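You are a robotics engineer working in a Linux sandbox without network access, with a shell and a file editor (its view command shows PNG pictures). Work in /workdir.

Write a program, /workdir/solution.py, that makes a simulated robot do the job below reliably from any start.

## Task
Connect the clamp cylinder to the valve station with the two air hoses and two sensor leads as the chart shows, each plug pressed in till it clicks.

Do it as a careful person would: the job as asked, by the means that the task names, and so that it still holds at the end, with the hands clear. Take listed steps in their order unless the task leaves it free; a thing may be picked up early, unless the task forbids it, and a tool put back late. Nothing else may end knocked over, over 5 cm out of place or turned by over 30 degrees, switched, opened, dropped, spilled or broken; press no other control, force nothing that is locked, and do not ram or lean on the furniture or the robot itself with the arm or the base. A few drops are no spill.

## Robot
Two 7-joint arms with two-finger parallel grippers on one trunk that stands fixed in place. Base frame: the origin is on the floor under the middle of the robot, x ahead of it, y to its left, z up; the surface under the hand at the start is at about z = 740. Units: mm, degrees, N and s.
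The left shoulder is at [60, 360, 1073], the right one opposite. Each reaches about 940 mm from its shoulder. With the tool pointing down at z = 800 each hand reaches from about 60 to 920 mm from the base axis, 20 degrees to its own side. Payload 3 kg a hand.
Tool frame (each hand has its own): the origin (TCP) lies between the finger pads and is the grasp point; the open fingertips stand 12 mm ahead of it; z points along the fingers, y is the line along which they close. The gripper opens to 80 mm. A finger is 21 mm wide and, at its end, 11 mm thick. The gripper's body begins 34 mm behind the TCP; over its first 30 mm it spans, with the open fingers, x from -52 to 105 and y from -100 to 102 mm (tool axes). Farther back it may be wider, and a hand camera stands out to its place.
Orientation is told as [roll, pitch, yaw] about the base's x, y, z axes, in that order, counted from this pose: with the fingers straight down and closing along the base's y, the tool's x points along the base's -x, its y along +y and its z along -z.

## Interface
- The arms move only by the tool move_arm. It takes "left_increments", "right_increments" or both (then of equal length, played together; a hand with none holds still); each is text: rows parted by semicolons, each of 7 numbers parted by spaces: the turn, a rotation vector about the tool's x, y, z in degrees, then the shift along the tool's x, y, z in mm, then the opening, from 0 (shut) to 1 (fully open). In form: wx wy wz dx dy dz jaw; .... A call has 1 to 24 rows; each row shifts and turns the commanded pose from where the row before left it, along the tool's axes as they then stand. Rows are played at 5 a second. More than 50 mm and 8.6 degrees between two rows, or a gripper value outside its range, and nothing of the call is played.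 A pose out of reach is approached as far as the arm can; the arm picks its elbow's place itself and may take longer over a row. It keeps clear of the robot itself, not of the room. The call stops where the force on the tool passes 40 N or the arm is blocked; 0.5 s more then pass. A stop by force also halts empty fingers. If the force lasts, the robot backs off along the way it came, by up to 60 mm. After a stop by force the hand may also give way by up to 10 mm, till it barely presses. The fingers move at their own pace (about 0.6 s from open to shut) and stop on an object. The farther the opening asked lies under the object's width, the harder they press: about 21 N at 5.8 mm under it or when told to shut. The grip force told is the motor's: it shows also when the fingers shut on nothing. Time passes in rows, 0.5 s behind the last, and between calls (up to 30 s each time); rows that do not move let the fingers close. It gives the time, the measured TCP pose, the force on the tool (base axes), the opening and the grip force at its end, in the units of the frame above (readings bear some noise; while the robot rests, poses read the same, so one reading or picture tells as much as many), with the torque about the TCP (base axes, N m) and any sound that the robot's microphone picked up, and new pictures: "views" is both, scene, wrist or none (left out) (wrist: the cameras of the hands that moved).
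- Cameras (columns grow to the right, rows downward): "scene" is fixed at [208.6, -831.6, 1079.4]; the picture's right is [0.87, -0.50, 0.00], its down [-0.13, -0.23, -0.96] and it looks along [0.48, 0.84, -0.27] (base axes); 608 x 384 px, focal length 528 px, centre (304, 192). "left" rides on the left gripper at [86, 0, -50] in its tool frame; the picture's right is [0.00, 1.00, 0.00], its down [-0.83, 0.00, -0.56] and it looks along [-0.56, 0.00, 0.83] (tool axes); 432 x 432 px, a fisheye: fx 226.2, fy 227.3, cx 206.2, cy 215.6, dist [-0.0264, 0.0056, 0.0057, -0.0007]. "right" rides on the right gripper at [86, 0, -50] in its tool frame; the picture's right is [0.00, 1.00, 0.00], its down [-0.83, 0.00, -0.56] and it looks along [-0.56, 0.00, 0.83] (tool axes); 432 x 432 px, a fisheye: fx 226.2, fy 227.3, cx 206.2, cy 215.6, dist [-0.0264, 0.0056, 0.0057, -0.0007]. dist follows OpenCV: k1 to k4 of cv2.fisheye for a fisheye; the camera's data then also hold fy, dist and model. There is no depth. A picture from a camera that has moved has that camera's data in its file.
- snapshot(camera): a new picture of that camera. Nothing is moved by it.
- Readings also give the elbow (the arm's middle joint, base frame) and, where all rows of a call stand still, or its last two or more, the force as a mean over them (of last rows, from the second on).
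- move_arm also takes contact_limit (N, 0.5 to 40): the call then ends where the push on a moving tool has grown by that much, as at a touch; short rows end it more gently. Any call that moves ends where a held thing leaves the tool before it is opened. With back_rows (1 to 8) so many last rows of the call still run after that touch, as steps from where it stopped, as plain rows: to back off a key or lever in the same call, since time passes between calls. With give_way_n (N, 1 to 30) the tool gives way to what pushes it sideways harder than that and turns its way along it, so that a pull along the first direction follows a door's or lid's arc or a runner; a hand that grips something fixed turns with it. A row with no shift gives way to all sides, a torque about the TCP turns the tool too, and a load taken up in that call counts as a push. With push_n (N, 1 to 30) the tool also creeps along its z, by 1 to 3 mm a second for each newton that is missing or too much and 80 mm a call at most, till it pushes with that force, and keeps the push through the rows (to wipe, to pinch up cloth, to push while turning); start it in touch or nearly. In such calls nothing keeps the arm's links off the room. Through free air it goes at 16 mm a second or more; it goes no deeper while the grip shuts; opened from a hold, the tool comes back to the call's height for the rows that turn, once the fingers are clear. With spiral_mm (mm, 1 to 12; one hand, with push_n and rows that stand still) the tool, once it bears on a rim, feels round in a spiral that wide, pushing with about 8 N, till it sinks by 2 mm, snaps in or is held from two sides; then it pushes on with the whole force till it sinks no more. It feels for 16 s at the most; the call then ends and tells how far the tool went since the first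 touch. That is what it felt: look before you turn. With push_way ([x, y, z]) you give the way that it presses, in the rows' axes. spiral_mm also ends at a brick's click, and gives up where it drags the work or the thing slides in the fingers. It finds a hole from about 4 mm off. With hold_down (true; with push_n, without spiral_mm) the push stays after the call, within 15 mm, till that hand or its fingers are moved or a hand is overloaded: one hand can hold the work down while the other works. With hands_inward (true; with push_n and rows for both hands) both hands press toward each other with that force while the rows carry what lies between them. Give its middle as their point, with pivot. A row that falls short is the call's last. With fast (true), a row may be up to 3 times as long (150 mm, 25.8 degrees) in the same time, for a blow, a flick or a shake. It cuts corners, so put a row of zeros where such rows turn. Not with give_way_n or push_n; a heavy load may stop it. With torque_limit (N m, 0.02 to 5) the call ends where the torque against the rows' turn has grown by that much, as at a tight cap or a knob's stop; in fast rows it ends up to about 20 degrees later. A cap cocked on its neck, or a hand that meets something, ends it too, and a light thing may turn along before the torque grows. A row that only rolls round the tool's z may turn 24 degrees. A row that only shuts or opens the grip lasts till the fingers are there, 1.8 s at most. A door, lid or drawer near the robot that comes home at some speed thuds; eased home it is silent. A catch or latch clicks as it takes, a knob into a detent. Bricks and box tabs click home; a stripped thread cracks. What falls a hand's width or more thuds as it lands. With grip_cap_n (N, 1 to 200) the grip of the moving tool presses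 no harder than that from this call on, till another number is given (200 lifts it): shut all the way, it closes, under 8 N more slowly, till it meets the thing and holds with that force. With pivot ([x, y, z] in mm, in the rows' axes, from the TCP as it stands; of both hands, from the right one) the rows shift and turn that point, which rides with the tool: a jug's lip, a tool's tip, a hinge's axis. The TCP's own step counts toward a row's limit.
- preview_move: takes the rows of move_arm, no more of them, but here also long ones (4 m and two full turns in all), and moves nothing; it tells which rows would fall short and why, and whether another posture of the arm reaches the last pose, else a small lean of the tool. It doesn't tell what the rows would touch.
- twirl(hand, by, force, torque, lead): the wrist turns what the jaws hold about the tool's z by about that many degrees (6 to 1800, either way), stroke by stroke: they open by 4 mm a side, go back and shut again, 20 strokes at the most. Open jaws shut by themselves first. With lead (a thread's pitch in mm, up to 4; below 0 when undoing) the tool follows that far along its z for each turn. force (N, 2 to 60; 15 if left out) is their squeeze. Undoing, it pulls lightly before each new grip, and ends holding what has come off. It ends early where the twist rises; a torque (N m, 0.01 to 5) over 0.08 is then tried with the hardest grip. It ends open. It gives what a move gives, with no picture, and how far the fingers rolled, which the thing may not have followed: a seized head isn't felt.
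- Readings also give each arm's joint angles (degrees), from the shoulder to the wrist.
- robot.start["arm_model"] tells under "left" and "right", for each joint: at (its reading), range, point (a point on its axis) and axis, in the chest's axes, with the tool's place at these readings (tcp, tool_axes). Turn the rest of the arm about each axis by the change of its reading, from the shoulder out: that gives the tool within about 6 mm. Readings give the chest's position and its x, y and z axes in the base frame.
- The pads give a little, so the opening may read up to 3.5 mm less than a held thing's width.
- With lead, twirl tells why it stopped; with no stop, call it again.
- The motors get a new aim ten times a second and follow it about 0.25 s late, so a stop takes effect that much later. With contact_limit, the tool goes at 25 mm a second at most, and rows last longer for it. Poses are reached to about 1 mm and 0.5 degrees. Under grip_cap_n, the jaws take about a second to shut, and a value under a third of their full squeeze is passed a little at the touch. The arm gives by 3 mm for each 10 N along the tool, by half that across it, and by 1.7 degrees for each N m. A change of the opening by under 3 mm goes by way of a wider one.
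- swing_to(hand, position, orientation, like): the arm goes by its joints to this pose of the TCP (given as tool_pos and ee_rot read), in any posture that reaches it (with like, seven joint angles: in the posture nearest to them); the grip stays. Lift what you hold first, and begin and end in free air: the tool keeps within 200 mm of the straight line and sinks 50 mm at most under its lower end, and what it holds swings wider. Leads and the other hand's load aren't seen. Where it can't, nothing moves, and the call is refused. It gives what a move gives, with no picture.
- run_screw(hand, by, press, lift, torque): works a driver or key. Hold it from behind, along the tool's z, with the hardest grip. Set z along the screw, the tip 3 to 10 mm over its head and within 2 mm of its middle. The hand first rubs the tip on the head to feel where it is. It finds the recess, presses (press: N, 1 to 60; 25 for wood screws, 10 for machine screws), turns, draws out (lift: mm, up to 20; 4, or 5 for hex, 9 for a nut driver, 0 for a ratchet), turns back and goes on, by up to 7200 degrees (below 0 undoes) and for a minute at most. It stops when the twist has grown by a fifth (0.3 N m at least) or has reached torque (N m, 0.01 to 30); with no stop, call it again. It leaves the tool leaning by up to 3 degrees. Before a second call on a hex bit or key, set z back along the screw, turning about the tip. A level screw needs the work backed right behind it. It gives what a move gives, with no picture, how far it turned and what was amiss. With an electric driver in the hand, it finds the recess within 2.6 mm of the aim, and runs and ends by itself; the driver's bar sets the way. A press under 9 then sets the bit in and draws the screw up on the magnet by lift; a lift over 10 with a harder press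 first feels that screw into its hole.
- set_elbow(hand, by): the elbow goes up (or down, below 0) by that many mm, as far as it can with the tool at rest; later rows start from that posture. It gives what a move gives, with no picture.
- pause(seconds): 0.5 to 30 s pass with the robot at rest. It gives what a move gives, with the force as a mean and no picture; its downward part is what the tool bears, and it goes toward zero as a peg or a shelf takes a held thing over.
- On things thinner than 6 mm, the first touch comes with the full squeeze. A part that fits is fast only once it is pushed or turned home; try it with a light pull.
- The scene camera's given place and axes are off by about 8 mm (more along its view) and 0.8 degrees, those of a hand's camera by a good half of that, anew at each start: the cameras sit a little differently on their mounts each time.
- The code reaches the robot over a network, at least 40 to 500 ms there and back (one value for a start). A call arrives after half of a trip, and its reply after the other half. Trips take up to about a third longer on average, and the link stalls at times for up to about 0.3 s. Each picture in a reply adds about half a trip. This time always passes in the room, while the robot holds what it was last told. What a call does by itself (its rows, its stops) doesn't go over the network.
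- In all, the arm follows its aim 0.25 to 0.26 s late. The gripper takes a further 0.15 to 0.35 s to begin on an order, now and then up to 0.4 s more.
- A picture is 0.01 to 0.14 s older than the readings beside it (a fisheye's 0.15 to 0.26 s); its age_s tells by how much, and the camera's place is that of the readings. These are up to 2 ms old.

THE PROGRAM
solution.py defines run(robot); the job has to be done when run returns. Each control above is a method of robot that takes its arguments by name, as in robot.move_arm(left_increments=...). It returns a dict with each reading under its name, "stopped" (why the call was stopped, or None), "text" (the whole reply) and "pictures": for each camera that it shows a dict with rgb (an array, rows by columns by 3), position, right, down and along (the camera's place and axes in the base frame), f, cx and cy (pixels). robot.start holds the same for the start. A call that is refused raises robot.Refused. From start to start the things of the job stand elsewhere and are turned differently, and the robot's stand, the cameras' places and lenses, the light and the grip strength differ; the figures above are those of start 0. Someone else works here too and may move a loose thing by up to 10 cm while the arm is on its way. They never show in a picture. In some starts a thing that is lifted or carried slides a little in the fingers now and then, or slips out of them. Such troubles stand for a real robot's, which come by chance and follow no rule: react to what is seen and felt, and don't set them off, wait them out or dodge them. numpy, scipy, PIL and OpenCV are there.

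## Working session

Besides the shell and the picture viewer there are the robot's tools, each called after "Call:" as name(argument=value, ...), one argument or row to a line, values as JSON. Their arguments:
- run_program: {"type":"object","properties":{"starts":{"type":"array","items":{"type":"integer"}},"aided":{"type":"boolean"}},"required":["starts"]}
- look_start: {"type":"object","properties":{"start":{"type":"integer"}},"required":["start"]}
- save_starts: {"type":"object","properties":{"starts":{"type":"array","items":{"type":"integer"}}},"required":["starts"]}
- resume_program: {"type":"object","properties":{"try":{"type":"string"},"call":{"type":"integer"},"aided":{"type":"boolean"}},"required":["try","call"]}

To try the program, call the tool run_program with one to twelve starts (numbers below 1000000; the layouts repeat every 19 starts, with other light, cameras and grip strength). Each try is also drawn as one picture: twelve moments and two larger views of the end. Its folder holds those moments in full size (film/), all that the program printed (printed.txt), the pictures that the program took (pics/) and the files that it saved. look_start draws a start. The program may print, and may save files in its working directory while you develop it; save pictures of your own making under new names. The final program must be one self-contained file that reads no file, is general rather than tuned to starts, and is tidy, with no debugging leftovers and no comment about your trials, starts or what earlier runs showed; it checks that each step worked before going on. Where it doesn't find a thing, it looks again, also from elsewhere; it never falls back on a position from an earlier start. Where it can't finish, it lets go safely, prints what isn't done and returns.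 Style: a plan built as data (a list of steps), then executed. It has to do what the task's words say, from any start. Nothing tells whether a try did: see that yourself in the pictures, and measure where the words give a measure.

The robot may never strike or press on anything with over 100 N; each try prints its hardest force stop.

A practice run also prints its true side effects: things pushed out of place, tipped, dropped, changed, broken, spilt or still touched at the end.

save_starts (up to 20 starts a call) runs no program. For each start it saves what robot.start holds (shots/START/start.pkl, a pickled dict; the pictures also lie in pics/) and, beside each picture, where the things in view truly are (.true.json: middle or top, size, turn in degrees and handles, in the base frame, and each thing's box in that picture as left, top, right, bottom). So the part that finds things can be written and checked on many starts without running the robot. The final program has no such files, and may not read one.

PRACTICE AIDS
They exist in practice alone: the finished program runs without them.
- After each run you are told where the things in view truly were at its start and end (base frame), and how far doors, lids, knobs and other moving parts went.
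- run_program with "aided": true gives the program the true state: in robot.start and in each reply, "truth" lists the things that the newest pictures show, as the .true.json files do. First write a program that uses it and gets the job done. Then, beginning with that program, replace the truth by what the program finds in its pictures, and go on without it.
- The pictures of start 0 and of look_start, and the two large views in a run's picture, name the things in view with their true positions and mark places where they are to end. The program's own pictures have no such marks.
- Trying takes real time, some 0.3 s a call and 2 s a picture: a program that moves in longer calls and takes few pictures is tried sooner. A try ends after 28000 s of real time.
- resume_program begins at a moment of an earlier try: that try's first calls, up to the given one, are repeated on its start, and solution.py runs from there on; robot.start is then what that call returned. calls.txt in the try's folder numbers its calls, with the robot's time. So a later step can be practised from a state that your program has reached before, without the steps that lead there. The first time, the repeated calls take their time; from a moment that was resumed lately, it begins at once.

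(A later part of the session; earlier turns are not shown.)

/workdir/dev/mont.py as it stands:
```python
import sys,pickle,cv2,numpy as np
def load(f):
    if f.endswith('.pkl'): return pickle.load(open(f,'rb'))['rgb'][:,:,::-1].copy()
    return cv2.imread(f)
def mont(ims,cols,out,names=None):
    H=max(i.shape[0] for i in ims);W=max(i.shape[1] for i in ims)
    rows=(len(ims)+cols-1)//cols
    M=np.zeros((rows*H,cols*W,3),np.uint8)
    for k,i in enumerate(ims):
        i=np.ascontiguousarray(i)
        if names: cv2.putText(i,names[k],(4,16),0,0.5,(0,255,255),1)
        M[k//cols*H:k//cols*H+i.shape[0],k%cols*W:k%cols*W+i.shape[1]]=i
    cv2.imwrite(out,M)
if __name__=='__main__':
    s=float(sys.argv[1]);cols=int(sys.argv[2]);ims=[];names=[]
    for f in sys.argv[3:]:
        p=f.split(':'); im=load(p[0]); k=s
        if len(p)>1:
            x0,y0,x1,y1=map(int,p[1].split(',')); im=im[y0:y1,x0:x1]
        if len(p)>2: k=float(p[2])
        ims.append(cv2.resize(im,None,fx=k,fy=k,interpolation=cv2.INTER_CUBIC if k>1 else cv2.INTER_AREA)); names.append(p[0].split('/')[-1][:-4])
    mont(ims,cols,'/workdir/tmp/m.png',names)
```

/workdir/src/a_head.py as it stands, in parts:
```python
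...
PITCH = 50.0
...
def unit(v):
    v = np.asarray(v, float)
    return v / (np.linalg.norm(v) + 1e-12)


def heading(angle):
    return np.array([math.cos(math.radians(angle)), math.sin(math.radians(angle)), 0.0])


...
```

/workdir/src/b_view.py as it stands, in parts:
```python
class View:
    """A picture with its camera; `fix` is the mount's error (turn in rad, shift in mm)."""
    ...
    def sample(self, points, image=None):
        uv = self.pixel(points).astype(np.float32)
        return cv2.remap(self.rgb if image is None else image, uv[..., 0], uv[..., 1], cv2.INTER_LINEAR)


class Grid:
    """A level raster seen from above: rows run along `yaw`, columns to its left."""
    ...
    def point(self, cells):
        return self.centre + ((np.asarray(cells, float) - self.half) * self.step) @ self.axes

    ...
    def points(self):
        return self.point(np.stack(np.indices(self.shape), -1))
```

Call:
run_program(
  starts=[0,2,7,9,14,18],
)

```text
start 0: the program ran to its end; ended at 55 s after 33 calls; force stops 0; side effects: none; picture: runs/005_start0/film.png
truly, at the start (base frame, mm): air hose middle [644.0, -157.0, 743.0]; hose plug middle [687.0, 101.0, 747.0], turned -26.0 degrees; hose plug middle [601.0, -416.0, 747.0], turned -168.0 degrees; air hose middle [707.0, -113.0, 743.0]; hose plug middle [717.0, 199.0, 747.0], turned -10.0 degrees; hose plug middle [697.0, -424.0, 747.0], turned -12.0 degrees; sensor lead middle [544.0, -46.0, 743.0]; sensor plug middle [498.0, 203.0, 747.0], turned 175.0 degrees; sensor plug middle [608.0, -296.0, 747.0], turned 4.0 degrees; sensor lead middle [562.0, -75.0, 744.0]; sensor plug middle [564.0, 135.0, 747.0], turned -179.0 degrees; sensor plug middle [551.0, -285.0, 747.0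], turned -4.0 degrees
truly, at the end (base frame, mm): air hose middle [644.0, -157.0, 743.0]; hose plug middle [687.0, 101.0, 747.0], turned -26.0 degrees; hose plug middle [601.0, -416.0, 747.0], turned -168.0 degrees; air hose middle [707.0, -113.0, 743.0]; hose plug middle [717.0, 199.0, 747.0], turned -10.0 degrees; hose plug middle [697.0, -424.0, 747.0], turned -12.0 degrees; sensor lead middle [544.0, -46.0, 743.0]; sensor plug middle [498.0, 203.0, 747.0], turned 175.0 degrees; sensor plug middle [608.0, -296.0, 747.0], turned 4.0 degrees; sensor lead middle [562.0, -75.0, 744.0]; sensor plug middle [564.0, 135.0, 747.0], turned -179.0 degrees; sensor plug middle [551.0, -285.0, 747.0], turned -4.0 degrees
left [7.585e+02 5.000e-01 7.900e+02] 0.66656417
right [ 764.5 -280.5  790. ] 0.71393365
left 15 -60 [-0.4 -0.7 -1.1] [-0.4 -0.7 -0.8] 0.24 [28.4, 47.1, -1.3, 84.6, 1.8, 33.4, 59.2] None
left 15 60 [1.3 1.6 0.7] [1.  1.1 0.6] 0.24 [10.5, 49.3, 20.6, 83.9, -24.8, 35.7, -46.6] None
left 15 0 [-0.4  0.2  0.4] [-0.3  0.2  0.3] 0.51 [24.0, 48.5, 4.0, 83.4, -5.0, 33.6, 30.4] None
left 40 0 [ 0.1 -0.6 -0.1] [ 0.1 -0.8 -0.2] 0.39 [50.0, 47.0, -27.1, 95.3, -22.2, 7.7, 57.7] None
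right 15 -60 [-0.4  0.   0.8] [-0.4 -0.3  1.6] 0.53 [-4.6, 35.6, 11.2, 106.2, -14.9, 24.6, -50.3] None
right 15 60 [ 0.  -0.1 -0.6] [ 0.1 -0.3 -0.5] 0.26 [17.8, 35.8, -11.5, 106.1, 15.2, 24.2, 49.6] None
right 15 0 [ 0.  -0.4  0.8] [ 0.  -0.5  0.7] 0.21 [7.7, 36.5, -1.3, 105.6, 1.4, 23.0, 5.7] None
right 40 0 [ 0.   0.  -0.8] [ 0.2 -0.2 -1.2] 0.1 [18.7, 35.1, -12.5, 117.7, -0.5, -11.6, 11.5] None

start 2: the program ran to its end; ended at 50 s after 33 calls; force stops 0; side effects: none; picture: runs/005_start2/film.png
truly, at the start (base frame, mm): air hose middle [547.0, -61.0, 745.0]; hose plug middle [577.0, 198.0, 747.0], turned 8.0 degrees; hose plug middle [478.0, -311.0, 747.0], turned -26.0 degrees; air hose middle [466.0, -44.0, 746.0]; hose plug middle [423.0, 259.0, 747.0], turned 1.0 degrees; hose plug middle [595.0, -320.0, 747.0], turned -142.0 degrees; sensor lead middle [558.0, -77.0, 743.0]; sensor plug middle [507.0, 174.0, 747.0], turned -177.0 degrees; sensor plug middle [617.0, -324.0, 747.0], turned 30.0 degrees; sensor lead middle [481.0, 33.0, 743.0]; sensor plug middle [491.0, 243.0, 747.0], turned -6.0 degrees; sensor plug middle [469.0, -176.0, 747.0], turned 136.0 degrees; connection chart middle [850.0, -80.0, 873.0], turned -94.0 degrees
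truly, at the end (base frame, mm): air hose middle [547.0, -61.0, 745.0]; hose plug middle [577.0, 198.0, 747.0], turned 8.0 degrees; hose plug middle [478.0, -311.0, 747.0], turned -26.0 degrees; air hose middle [466.0, -44.0, 746.0]; hose plug middle [423.0, 259.0, 747.0], turned 1.0 degrees; hose plug middle [595.0, -320.0, 747.0], turned -142.0 degrees; sensor lead middle [558.0, -77.0, 743.0]; sensor plug middle [507.0, 174.0, 747.0], turned -177.0 degrees; sensor plug middle [617.0, -324.0, 747.0], turned 30.0 degrees; sensor lead middle [481.0, 33.0, 743.0]; sensor plug middle [491.0, 243.0, 747.0], turned -6.0 degrees; sensor plug middle [469.0, -176.0, 747.0], turned 136.0 degrees
left [664. 101. 790.] 0.5258632
right [ 656.5 -178.5  790. ] 0.61248
left 15 -60 [-0.  -0.5  0.6] [-0.  -0.6  0.4] 0.44 [22.1, 28.3, 1.1, 118.8, -1.7, 17.7, 60.9] None
left 15 60 [ 0.2  1.6 -0.1] [ 0.2  1.4 -0. ] 0.45 [-2.7, 31.4, 24.4, 117.3, -30.0, 21.2, -39.3] None
left 15 0 [ 0.6 -1.1  0.2] [ 0.5 -1.1 -0.1] 0.21 [16.1, 30.2, 6.6, 117.7, -10.1, 17.5, 30.7] None
left 40 0 [0.  0.6 0.8] [-0.2  0.3  0.4] 0.27 [66.0, 36.5, -46.1, 125.9, -27.0, -9.2, 62.0] None
right 15 -60 [ 0.1 -1.4  0.4] [-0.1 -1.1  1.3] 0.48 [2.6, 24.7, 12.6, 125.7, -16.5, 15.7, -47.7] None
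right 15 60 [-1.1  0.6 -0.6] [-1.   0.4 -0.5] 0.27 [29.1, 24.7, -10.8, 125.9, 13.5, 15.0, 50.3] None
right 15 0 [1.3 0.  0.1] [1.2 0.2 0.1] 0.29 [18.6, 25.9, -1.5, 125.0, 2.8, 14.3, 14.9] None
right 40 0 [-0.1 -0.5  0.1] [ 0.  -0.7  0.1] 0.22 [55.8, 30.7, -37.0, 135.0, 0.1, -16.8, 28.5] None

start 7: the program ran to its end; ended at 53 s after 33 calls; force stops 0; side effects: none; picture: runs/005_start7/film.png
truly, at the start (base frame, mm): air hose middle [679.0, 41.0, 744.0]; hose plug middle [626.0, 296.0, 747.0], turned 6.0 degrees; hose plug middle [770.0, -203.0, 753.0], turned -156.0 degrees; air hose middle [704.0, 38.0, 746.0]; hose plug middle [673.0, 347.0, 747.0], turned 6.0 degrees; hose plug middle [693.0, -272.0, 747.0], turned 172.0 degrees; sensor lead middle [567.0, 76.0, 743.0]; sensor plug middle [588.0, 336.0, 747.0], turned -16.0 degrees; sensor plug middle [546.0, -183.0, 747.0], turned -16.0 degrees; sensor lead middle [625.0, 38.0, 743.0]; sensor plug middle [617.0, 248.0, 747.0], turned 0.0 degrees; sensor plug middle [634.0, -172.0, 747.0], turned 0.0 degrees
truly, at the end (base frame, mm): air hose middle [679.0, 41.0, 744.0]; hose plug middle [626.0, 296.0, 747.0], turned 6.0 degrees; hose plug middle [770.0, -203.0, 753.0], turned -156.0 degrees; air hose middle [704.0, 38.0, 746.0]; hose plug middle [673.0, 347.0, 747.0], turned 6.0 degrees; hose plug middle [693.0, -272.0, 747.0], turned 172.0 degrees; sensor lead middle [567.0, 76.0, 743.0]; sensor plug middle [588.0, 336.0, 747.0], turned -16.0 degrees; sensor plug middle [546.0, -183.0, 747.0], turned -16.0 degrees; sensor lead middle [625.0, 38.0, 743.0]; sensor plug middle [617.0, 248.0, 747.0], turned 0.0 degrees; sensor plug middle [634.0, -172.0, 747.0],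 turned 0.0 degrees
left [806.5 153.5 790. ] 0.53242844
right [ 806.5 -133.5  790. ] 0.59752434
left 15 -60 [-0.2 -0.5 -1.7] [-0.  -0.2 -1.4] 0.44 [16.4, 45.2, -1.1, 88.1, 2.1, 31.9, 58.7] None
left 15 60 [-1.1 -0.   0.4] [-1.1 -0.   0.4] 0.24 [-1.5, 47.2, 20.3, 87.6, -25.0, 34.3, -45.5] None
left 15 0 [ 0.2 -0.  -0.1] [ 0.2 -0.   0. ] 0.19 [10.6, 46.7, 5.7, 87.1, -7.4, 31.5, 20.1] None
left 40 0 [0.  0.  0.4] [0.1 0.  0.4] 0.43 [31.3, 43.6, -19.6, 100.5, -18.4, -0.2, 39.9] None
right 15 -60 [-0.6  1.6 -1.4] [-1.1  1.7 -0.7] 0.27 [6.7, 46.9, 12.3, 86.2, -15.1, 33.5, -51.1] None
right 15 60 [ 0.4 -1.7 -0.1] [ 0.4 -1.5  0.3] 0.41 [24.9, 46.5, -9.8, 86.4, 12.6, 33.0, 52.3] None
right 15 0 [-1.1  0.3 -0.8] [-0.9  0.3 -0.7] 0.17 [18.4, 47.4, -1.7, 85.5, 2.3, 32.2, 15.5] None
right 40 0 [ 0.3  0.1 -0.1] [ 0.2  0.3 -0.1] 0.22 [37.6, 45.7, -23.6, 99.4, -5.8, 0.3, 32.3] None

start 9: the program ran to its end; ended at 52 s after 33 calls; force stops 0; side effects: none; picture: runs/005_start9/film.png
truly, at the start (base frame, mm): air hose middle [689.0, -163.0, 743.0]; hose plug middle [705.0, 99.0, 747.0], turned -18.0 degrees; hose plug middle [674.0, -424.0, 747.0], turned -21.0 degrees; air hose middle [665.0, -79.0, 743.0]; hose plug middle [707.0, 230.0, 747.0], turned -16.0 degrees; hose plug middle [623.0, -388.0, 747.0], turned -18.0 degrees; sensor lead middle [539.0, -164.0, 743.0]; sensor plug middle [572.0, 94.0, 747.0], turned -19.0 degrees; sensor plug middle [506.0, -423.0, 747.0], turned -18.0 degrees; sensor lead middle [507.0, -112.0, 743.0]; sensor plug middle [507.0, 98.0, 747.0], turned -3.0 degrees; sensor plug middle [507.0, -323.0, 747.0], turned -2.0 degrees
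truly, at the end (base frame, mm): air hose middle [689.0, -163.0, 743.0]; hose plug middle [705.0, 99.0, 747.0], turned -18.0 degrees; hose plug middle [674.0, -424.0, 747.0], turned -21.0 degrees; air hose middle [665.0, -79.0, 743.0]; hose plug middle [707.0, 230.0, 747.0], turned -16.0 degrees; hose plug middle [623.0, -388.0, 747.0], turned -18.0 degrees; sensor lead middle [539.0, -164.0, 743.0]; sensor plug middle [572.0, 94.0, 747.0], turned -19.0 degrees; sensor plug middle [506.0, -423.0, 747.0], turned -18.0 degrees; sensor lead middle [507.0, -112.0, 743.0]; sensor plug middle [507.0, 98.0, 747.0], turned -3.0 degrees; sensor plug middle [507.0, -323.0, 747.0], turned -2.0 degrees
left [763. -46. 790.] 0.21283393
right [ 760. -333.  790.] 0.47294137
left 15 -60 [-1.4 -1.7  1.2] [-1.4 -1.5  1. ] 0.18 [13.4, 54.9, 23.3, 74.3, -27.5, 40.8, 74.0] None
left 15 60 [ 1.6 -0.9 -1.1] [ 1.6 -0.8 -1.1] 0.27 [2.4, 61.8, 41.1, 72.1, -47.9, 46.7, -38.3] None
left 15 0 [ 0.2 -0.2  0.4] [ 0.1 -0.1  0.4] 0.16 [10.7, 57.8, 27.5, 72.6, -33.1, 41.6, 46.0] None
left 40 0 [0.9 1.6 0.7] [0.9 1.4 0.6] 0.14 [26.2, 48.2, 5.3, 82.6, -61.6, 24.9, 80.3] None
right 15 -60 [-0.4  1.4  2. ] [-0.9  1.3  1.8] 0.16 [-7.5, 34.1, 9.7, 108.7, -12.7, 23.0, -51.2] None
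right 15 60 [ 0.2 -2.3 -0.5] [ 0.3 -2.2 -0.2] 0.28 [15.2, 34.9, -13.1, 108.0, 17.1, 23.7, 48.1] None
right 15 0 [0.1 1.  0.1] [0.1 1.  0.2] 0.15 [4.2, 35.3, -1.8, 107.9, 2.4, 21.7, 0.6] None
right 40 0 [ 0.7  0.  -0.4] [ 0.6 -0.4 -0.5] 0.22 [5.8, 33.4, -3.1, 119.6, 2.5, -12.8, 1.1] None

start 14: the program ran to its end; ended at 45 s after 33 calls; force stops 0; side effects: none; picture: runs/005_start14/film.png
truly, at the start (base frame, mm): air hose middle [581.0, 10.0, 743.0]; hose plug middle [582.0, 272.0, 747.0], turned -15.0 degrees; hose plug middle [580.0, -252.0, 747.0], turned -18.0 degrees; air hose middle [503.0, -18.0, 744.0]; hose plug middle [529.0, 293.0, 747.0], turned -23.0 degrees; hose plug middle [479.0, -328.0, 747.0], turned 3.0 degrees; sensor lead middle [477.0, 11.0, 743.0]; sensor plug middle [459.0, 270.0, 747.0], turned -9.0 degrees; sensor plug middle [506.0, -247.0, 747.0], turned -3.0 degrees; sensor lead middle [421.0, -93.0, 743.0]; sensor plug middle [404.0, 117.0, 747.0], turned 2.0 degrees; sensor plug middle [439.0, -302.0, 747.0], turned 2.0 degrees
truly, at the end (base frame, mm): air hose middle [581.0, 10.0, 743.0]; hose plug middle [582.0, 272.0, 747.0], turned -15.0 degrees; hose plug middle [580.0, -252.0, 747.0], turned -18.0 degrees; air hose middle [503.0, -18.0, 744.0]; hose plug middle [529.0, 293.0, 747.0], turned -23.0 degrees; hose plug middle [479.0, -328.0, 747.0], turned 3.0 degrees; sensor lead middle [477.0, 11.0, 743.0]; sensor plug middle [459.0, 270.0, 747.0], turned -9.0 degrees; sensor plug middle [506.0, -247.0, 747.0], turned -3.0 degrees; sensor lead middle [421.0, -93.0, 743.0]; sensor plug middle [404.0, 117.0, 747.0], turned 2.0 degrees; sensor plug middle [439.0, -302.0, 747.0], turned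 2.0 degrees
left [661.  50. 790.] 0.5184439
right [ 653.5 -225.   790. ] 0.44314107
left 15 -60 [-1.9  1.1 -0.8] [-1.8  1.3 -0.3] 0.27 [27.1, 30.4, 0.1, 115.0, -0.7, 19.4, 60.5] None
left 15 60 [ 0.9 -1.2  1.1] [ 0.9 -1.3  1. ] 0.28 [3.2, 33.7, 23.5, 112.8, -29.1, 23.1, -40.2] None
left 15 0 [0.3 0.6 0.1] [ 0.3  0.7 -0.1] 0.2 [21.5, 32.4, 5.4, 113.5, -8.0, 19.6, 32.9] None
left 40 0 [-0.1 -0.6 -0.9] [ 0.  -0.5 -1.1] 0.42 [67.8, 37.8, -43.8, 120.9, -28.2, -4.1, 66.8] None
right 15 -60 [-0.3 -0.8 -0.1] [-0.3 -1.   0.1] 0.32 [-1.2, 23.0, 12.1, 129.0, -16.3, 13.6, -48.4] None
right 15 60 [ 0.2  0.8 -0. ] [0.2 0.6 0.1] 0.21 [25.3, 23.0, -10.9, 128.6, 14.5, 14.3, 49.4] None
right 15 0 [-0.1  0.2  0.1] [-0.1  0.3  0.1] 0.3 [14.7, 24.1, -1.6, 128.6, 1.9, 12.0, 11.4] None
right 40 0 [-0.2 -0.9  0.1] [-0.1 -0.9  0. ] 0.22 [45.9, 27.3, -31.1, 138.1, 1.4, -19.5, 20.9] None

start 18: the program ran to its end; ended at 54 s after 33 calls; force stops 0; side effects: none; picture: runs/005_start18/film.png
truly, at the start (base frame, mm): air hose middle [594.0, -79.0, 745.0]; hose plug middle [536.0, 173.0, 747.0], turned 20.0 degrees; hose plug middle [609.0, -340.0, 747.0], turned -178.0 degrees; air hose middle [584.0, -27.0, 743.0]; hose plug middle [604.0, 282.0, 747.0], turned -170.0 degrees; hose plug middle [563.0, -338.0, 747.0], turned -11.0 degrees; sensor lead middle [455.0, 6.0, 743.0]; sensor plug middle [503.0, 262.0, 747.0], turned -22.0 degrees; sensor plug middle [407.0, -250.0, 747.0], turned -22.0 degrees; sensor lead middle [395.0, -3.0, 743.0]; sensor plug middle [430.0, 204.0, 747.0], turned -12.0 degrees; sensor plug middle [359.0, -211.0, 747.0], turned -12.0 degrees
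truly, at the end (base frame, mm): air hose middle [594.0, -79.0, 745.0]; hose plug middle [536.0, 173.0, 747.0], turned 20.0 degrees; hose plug middle [609.0, -340.0, 747.0], turned -178.0 degrees; air hose middle [584.0, -27.0, 743.0]; hose plug middle [604.0, 282.0, 747.0], turned -170.0 degrees; hose plug middle [563.0, -338.0, 747.0], turned -11.0 degrees; sensor lead middle [455.0, 6.0, 743.0]; sensor plug middle [503.0, 262.0, 747.0], turned -22.0 degrees; sensor plug middle [407.0, -250.0, 747.0], turned -22.0 degrees; sensor lead middle [395.0, -3.0, 743.0]; sensor plug middle [430.0, 204.0, 747.0], turned -12.0 degrees; sensor plug middle [359.0, -211.0, 747.0], turned -12.0 degrees
left [659.5  99.5 790. ] 0.31802982
right [ 662.5 -186.   790. ] 0.7209181
left 15 -60 [-0.3 -1.2 -1.1] [-0.7 -1.4 -1.4] 0.3 [24.8, 28.0, -1.1, 119.3, 1.0, 17.9, 59.4] None
left 15 60 [-0.1  1.5  0.8] [-0.3  1.4  0.4] 0.09 [-0.1, 30.2, 22.0, 118.5, -28.1, 20.2, -40.3] None
left 15 0 [ 1.   0.1 -0.5] [ 1.   0.2 -0.5] 0.19 [18.1, 29.7, 4.9, 118.4, -7.5, 17.2, 28.9] None
left 40 0 [-0.1 -0.2  0. ] [-0.2 -0.2 -0.1] 0.47 [67.4, 36.5, -46.2, 127.0, -21.9, -9.8, 58.6] None
right 15 -60 [ 0.4  0.6 -1.1] [ 0.4  0.2 -1.2] 0.42 [0.4, 25.8, 14.1, 124.7, -17.6, 15.9, -47.1] None
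right 15 60 [-0.2  0.4  0.1] [-0.2  0.6  0.2] 0.4 [27.4, 25.1, -10.1, 125.0, 12.3, 15.7, 51.5] None
right 15 0 [ 0.   0.6 -0.2] [ 0.   0.4 -0.2] 0.19 [16.8, 26.2, -0.5, 124.7, 1.3, 13.9, 15.1] None
right 40 0 [ 0.  -0.4  0.7] [ 0.2 -0.5  0.5] 0.14 [54.2, 30.8, -36.8, 134.3, -2.0, -16.6, 29.5] None
```

```bash
cd /workdir; ls runs/005_start7/pics; python3 dev/mont.py 0.9 5 $(ls runs/005_start7/pics/*.png | grep -v 000_ | head -11) runs/005_start9/pics/0{04,08}*.png $(ls runs/005_start{9,2}/pics/*right.png | grep 03)
```

```text
000_left.json
000_left.png
000_right.json
000_right.png
000_scene.json
000_scene.png
003_left.json
003_left.png
004_right.json
004_right.png
008_left.json
008_left.png
012_left.json
012_left.png
016_left.json
016_left.png
019_left.json
019_left.png
024_right.json
024_right.png
028_right.json
028_right.png
032_right.json
032_right.png
035_right.json
035_right.png
039_right.json
039_right.png
```

View /workdir/tmp/m.png

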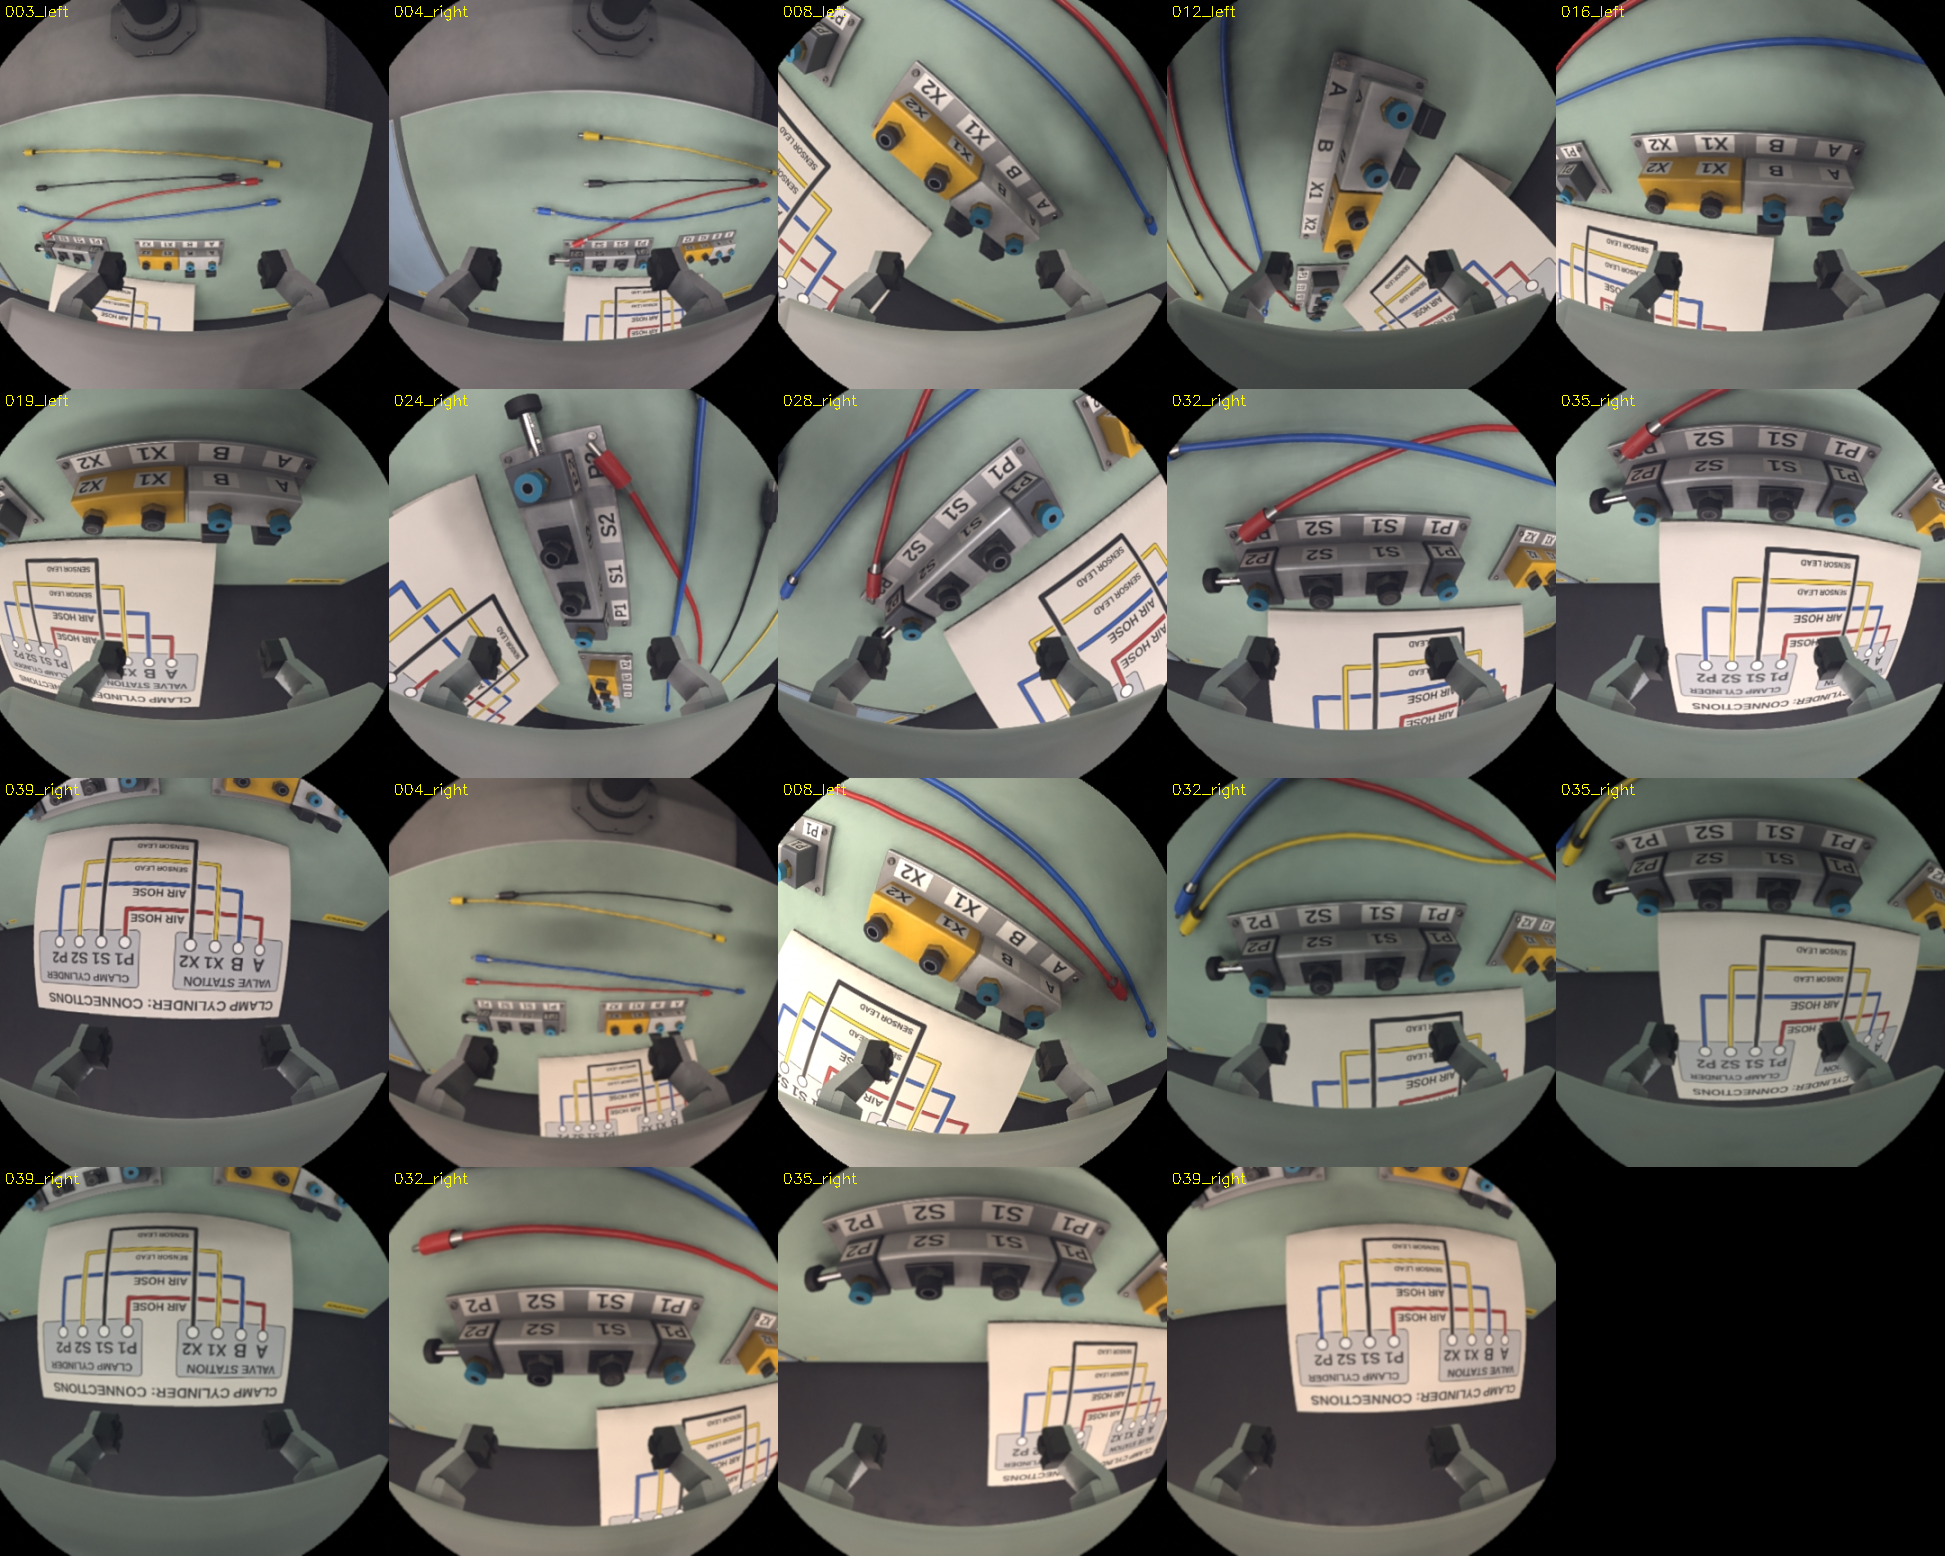

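```bash
cd /workdir; cat > dev/off.py <<'EOF'
import glob, json, os, re, sys, pickle
sys.path.insert(0, '/workdir/dev')
from mont import mont
for f in sorted(glob.glob('/workdir/src/*.py')):
    exec(compile(open(f).read(), f, 'exec'))
def pic(f):
    d = json.load(open(f[:-4] + '.json')); d['rgb'] = cv2.imread(f)[:, :, ::-1].copy(); return d
def pics(run, hand=''):
    return [f for f in sorted(glob.glob(f'/workdir/runs/{run}/pics/*{hand}.png')) if '000_' not in f and 'scene' not in f]
EOF
cat > dev/t1.py <<'EOF'
exec(open('/workdir/dev/off.py').read())
rows=[]
for st,cen in ((0,((758.5,.5),(764.5,-280.5))),(9,((763,-46),(760,-333))),(2,((664,101),(656.5,-178.5)))):
    for h,c in zip(('left','right'),cen):
        row=[]
        for f in pics(f'005_start{st}',h)[1:5]:
            v=View(pic(f))
            for k in range(4):
                g=Grid([c[0],c[1]+75-50*k,790],(15,15),0.25)
                row.append(v.sample(g.points())[:,:,::-1])
        rows.append(np.hstack(row))
cv2.imwrite('/workdir/tmp/m.png',np.vstack(rows))
EOF
python3 dev/t1.py
```

```text
(no output)
```

View /workdir/tmp/m.png

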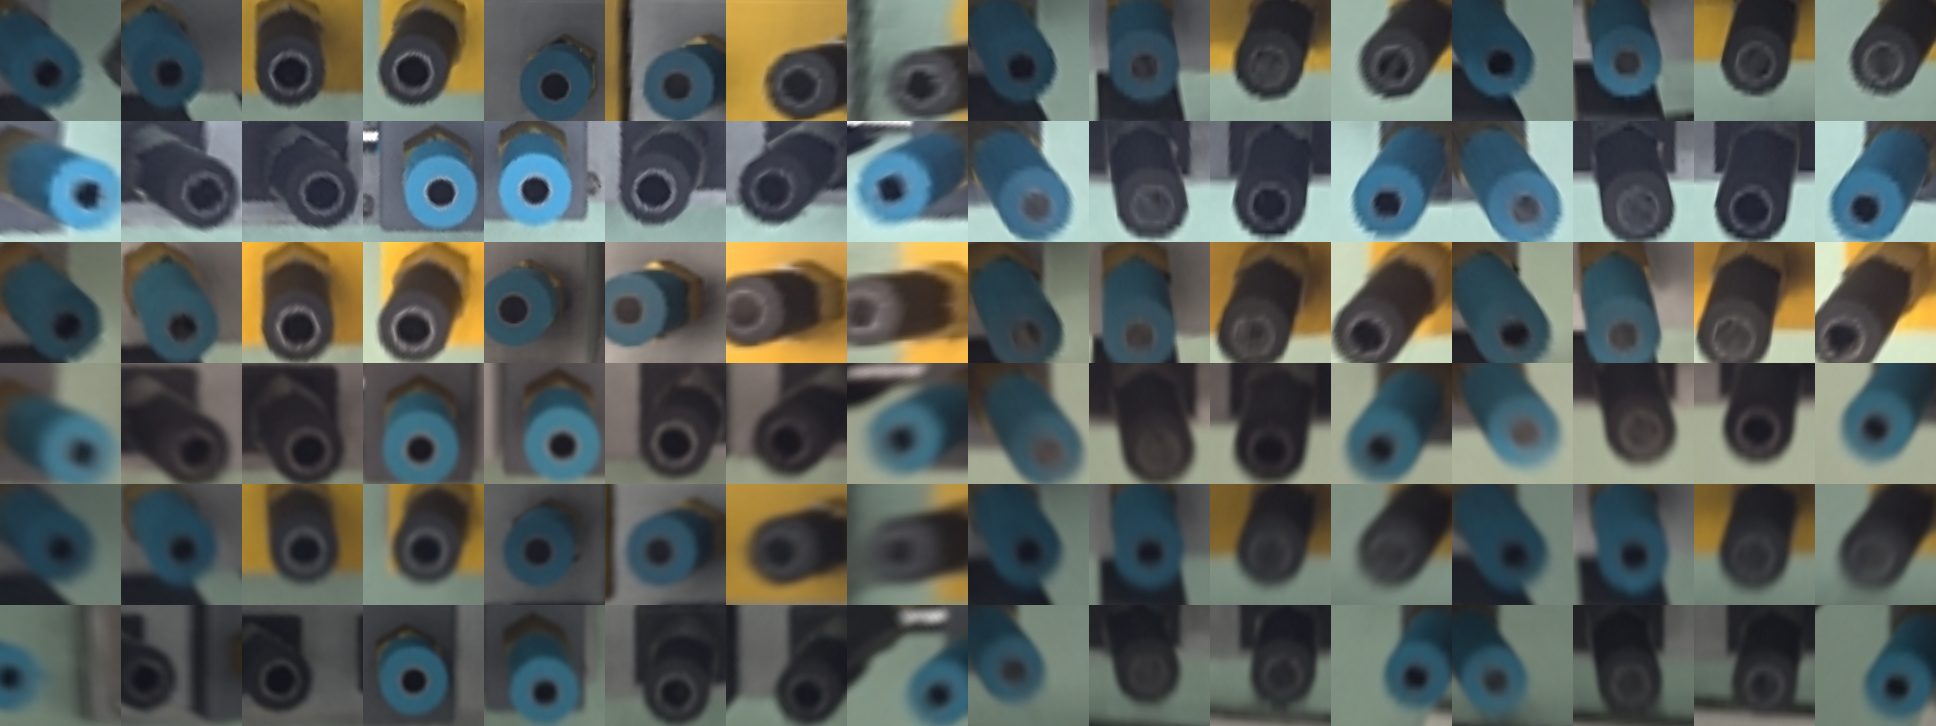

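```bash
cd /workdir; cat > src/d_device.py <<'EOF'


SOCKETS = {"left": ("A", "B", "X1", "X2"), "right": ("P1", "S1", "S2", "P2")}
AIR = ("A", "B", "P1", "P2")


class Device:
    """The valve station or the cylinder: a row of four upright sockets."""

    def __init__(self, names, centre, yaw=0.0):
        self.names, self.centre, self.yaw = names, np.array(centre, float), yaw

    def socket(self, name):
        return self.centre + heading(self.yaw + 90) * PITCH * (1.5 - self.names.index(name))


def find_hole(view, guess, air, reach):
    """The pixel of a socket's hole within `reach` mm of `guess`, or None."""
    grid = Grid(guess, (reach + 8, reach + 8), 0.25)
    patch = view.sample(grid.points()).astype(np.float32)
    r = np.hypot(*(np.indices((57, 57)) - 28)) * grid.step
    if air:
        image, model = patch[..., 2] - patch[..., 0], 1.0 * (r > 3.6)
    else:
        image, model = patch.mean(-1), 1.0 * (r > 4.0) + 0.8 * (abs(r - 4.6) < 0.5)
    model = cv2.GaussianBlur(model.astype(np.float32), (0, 0), 2.5)
    score = cv2.matchTemplate(image, model, cv2.TM_CCOEFF_NORMED, mask=(r < 7).astype(np.float32))
    score = np.nan_to_num(score, posinf=0.0, neginf=0.0)
    i, j = np.unravel_index(score.argmax(), score.shape)
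    if score[i, j] < 0.8 or not (0 < i < score.shape[0] - 1 and 0 < j < score.shape[1] - 1):
        return None
    cell = [k + 28 + 0.5 * (a - c) / (a - 2 * b + c - 1e-9)
            for k, (a, b, c) in ((i, score[i - 1:i + 2, j]), (j, score[i, j - 1:j + 2]))]
    return view.pixel(grid.point(cell))


def calibrate(pictures, device):
    """Fit the device's place and the camera's mount together to close pictures of the sockets."""
    spread = np.array([0.009] * 3 + [5.0] * 3 + [30.0, 30.0, 1.0, 5.0])
    prior = np.array([0.0] * 6 + [*device.centre, device.yaw])
    x = prior

    def errors(x, seen):
        views = [View(p, x[:6]) for p in pictures]
        model = Device(device.names, x[6:9], x[9])
        return np.array([views[i].pixel(model.socket(name)) - pixel for i, name, pixel in seen]).reshape(-1, 2)

    for reach in (14, 4):
        model, seen = Device(device.names, x[6:9], x[9]), []
        for i, picture in enumerate(pictures):
            view = View(picture, x[:6])
            for name in device.names:
                if unit(view.centre - model.socket(name))[2] > 0.55:
                    pixel = find_hole(view, model.socket(name), name in AIR, reach)
                    if pixel is not None:
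                        seen.append((i, name, pixel))
        fit = least_squares(lambda x: np.concatenate([errors(x, seen).ravel() / 0.3, (x - prior) / spread]),
                            x, x_scale=spread, loss="soft_l1")
        x = fit.x
    misses = np.linalg.norm(errors(x, seen), axis=1)
    doubt = np.sqrt(np.diag(np.linalg.inv(fit.jac.T @ fit.jac)))
    good = (misses < 1.0).sum() >= 7 and np.median(misses) < 0.7 and doubt[6:8].max() < 0.6
    return good, x[:6], Device(device.names, x[6:9], x[9]), misses, doubt
EOF
cat > dev/t2.py <<'EOF'
exec(open('/workdir/dev/off.py').read())
np.set_printoptions(precision=2,suppress=True,linewidth=200)
for st,cen in ((0,((758.5,.5),(764.5,-280.5))),(9,((763,-46),(760,-333))),(2,((664,101),(656.5,-178.5))),(7,((806.5,153.5),(806.5,-133.5))),(14,((661,50),(653.5,-225))),(18,((659.5,99.5),(662.5,-186)))):
    for h,c in zip(('left','right'),cen):
        P=[pic(f) for f in pics(f'005_start{st}',h)[1:5]]
        ok,fix,d,m,s=calibrate(P,Device(SOCKETS[h],[*c,790]))
        print(st,h,ok,np.degrees(fix[:3]),fix[3:],d.centre,round(d.yaw,2),len(m),np.array([np.median(m),m.max()]),s[3:])
EOF
python3 dev/t2.py
```

```text
0 left True [-0.22 -0.3   0.29] [-0.85  3.22  2.39] [765.23  -0.56 789.35] 0.35 10 [0.13 0.4 ] [0.68 0.83 0.43 0.18 0.12 0.51 0.28]
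0 right True [-0.15 -0.07 -0.03] [ 0.81 -3.12 -1.51] [ 764.63 -279.28  790.01] -0.2 7 [0.08 0.11] [1.19 0.92 0.89 0.29 0.12 0.98 0.55]
9 left True [ 0.13  0.26 -0.17] [ 0.16 -4.51  0.24] [764.41 -49.76 790.12] 0.01 9 [0.1  0.28] [0.73 0.89 0.41 0.17 0.13 0.46 0.27]
9 right True [ 0.24 -0.03  0.3 ] [ 1.04 -1.51  6.39] [ 765.47 -330.71  789.15] -0.13 8 [0.11 0.24] [1.03 0.75 0.45 0.22 0.12 0.54 0.25]
2 left True [ 0.01 -0.07 -0.09] [-0.79 -0.71 -0.94] [664.98 100.44 790.08] 0.11 10 [0.09 0.25] [0.64 0.69 0.39 0.17 0.11 0.46 0.26]
2 right True [ 0.37 -0.18 -0.31] [-4.12  3.09 -4.89] [ 665.54 -180.61  789.81] 0.07 8 [0.12 0.2 ] [1.22 0.99 0.91 0.29 0.16 1.02 0.59]
7 left True [ 0.22 -0.08 -0.19] [ -3.9   -1.6  -10.62] [815.17 149.13 789.9 ] 0.05 8 [0.08 0.27] [1.3  1.04 0.92 0.3  0.16 1.   0.55]
7 right True [-0.14 -0.11 -0.1 ] [0.69 3.86 0.59] [ 815.32 -129.23  789.95] -0.26 7 [0.06 0.13] [1.2  1.03 0.88 0.29 0.16 0.98 0.53]
14 left True [0.11 0.13 0.37] [ 2.31 -0.76 -6.28] [665.37  49.91 789.9 ] 0.01 9 [0.06 0.17] [1.14 0.95 0.89 0.26 0.17 1.   0.58]
14 right True [-0.04  0.37  0.23] [-0.53  7.4   0.21] [ 664.35 -230.3   789.98] -0.1 8 [0.1  0.35] [1.28 0.85 0.45 0.21 0.12 0.51 0.29]
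18 left True [ 0.35 -0.35 -0.17] [ 0.23 -2.59 -8.47] [664.66  99.79 789.91] -0.03 7 [0.11 0.13] [1.34 1.15 0.91 0.28 0.18 1.   0.6 ]
18 right True [0.15 0.08 0.27] [3.7  0.37 7.35] [ 665.61 -179.82  790.13] -0.75 7 [0.08 0.12] [1.15 0.93 0.89 0.28 0.13 1.   0.56]
```

```bash
cd /workdir; cat > dev/t3.py <<'EOF'
exec(open('/workdir/dev/off.py').read())
out=[]
for h,c in zip(('left','right'),((758.5,.5),(764.5,-280.5))):
    P=[pic(f) for f in pics('005_start0',h)[1:5]]
    ok,fix,d,m,s=calibrate(P,Device(SOCKETS[h],[*c,790]))
    for k,z in ((0 if h=='left' else 1,745),(1 if h=='left' else 0,775),(2,775)):
        v=View(P[k],fix); g=Grid([*d.centre[:2],z],(70,160),0.5,0)
        im=v.sample(g.points())[::-1,::-1,::-1].copy()
        for t in range(-160,161,20):
            cv2.line(im,(320-2*t,0),(320-2*t,280),(255,255,0) if t%100==0 else (120,120,0),1); cv2.putText(im,str(t),(322-2*t,275),0,0.35,(0,255,255))
        for t in range(-60,61,20):
            cv2.line(im,(0,140-2*t),(640,140-2*t),(255,255,0) if t==0 else (120,120,0),1); cv2.putText(im,str(t),(2,138-2*t),0,0.35,(0,255,255))
        out.append(im)
mont(out,3,'/workdir/tmp/m.png')
EOF
python3 dev/t3.py
```

```text
(no output)
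```

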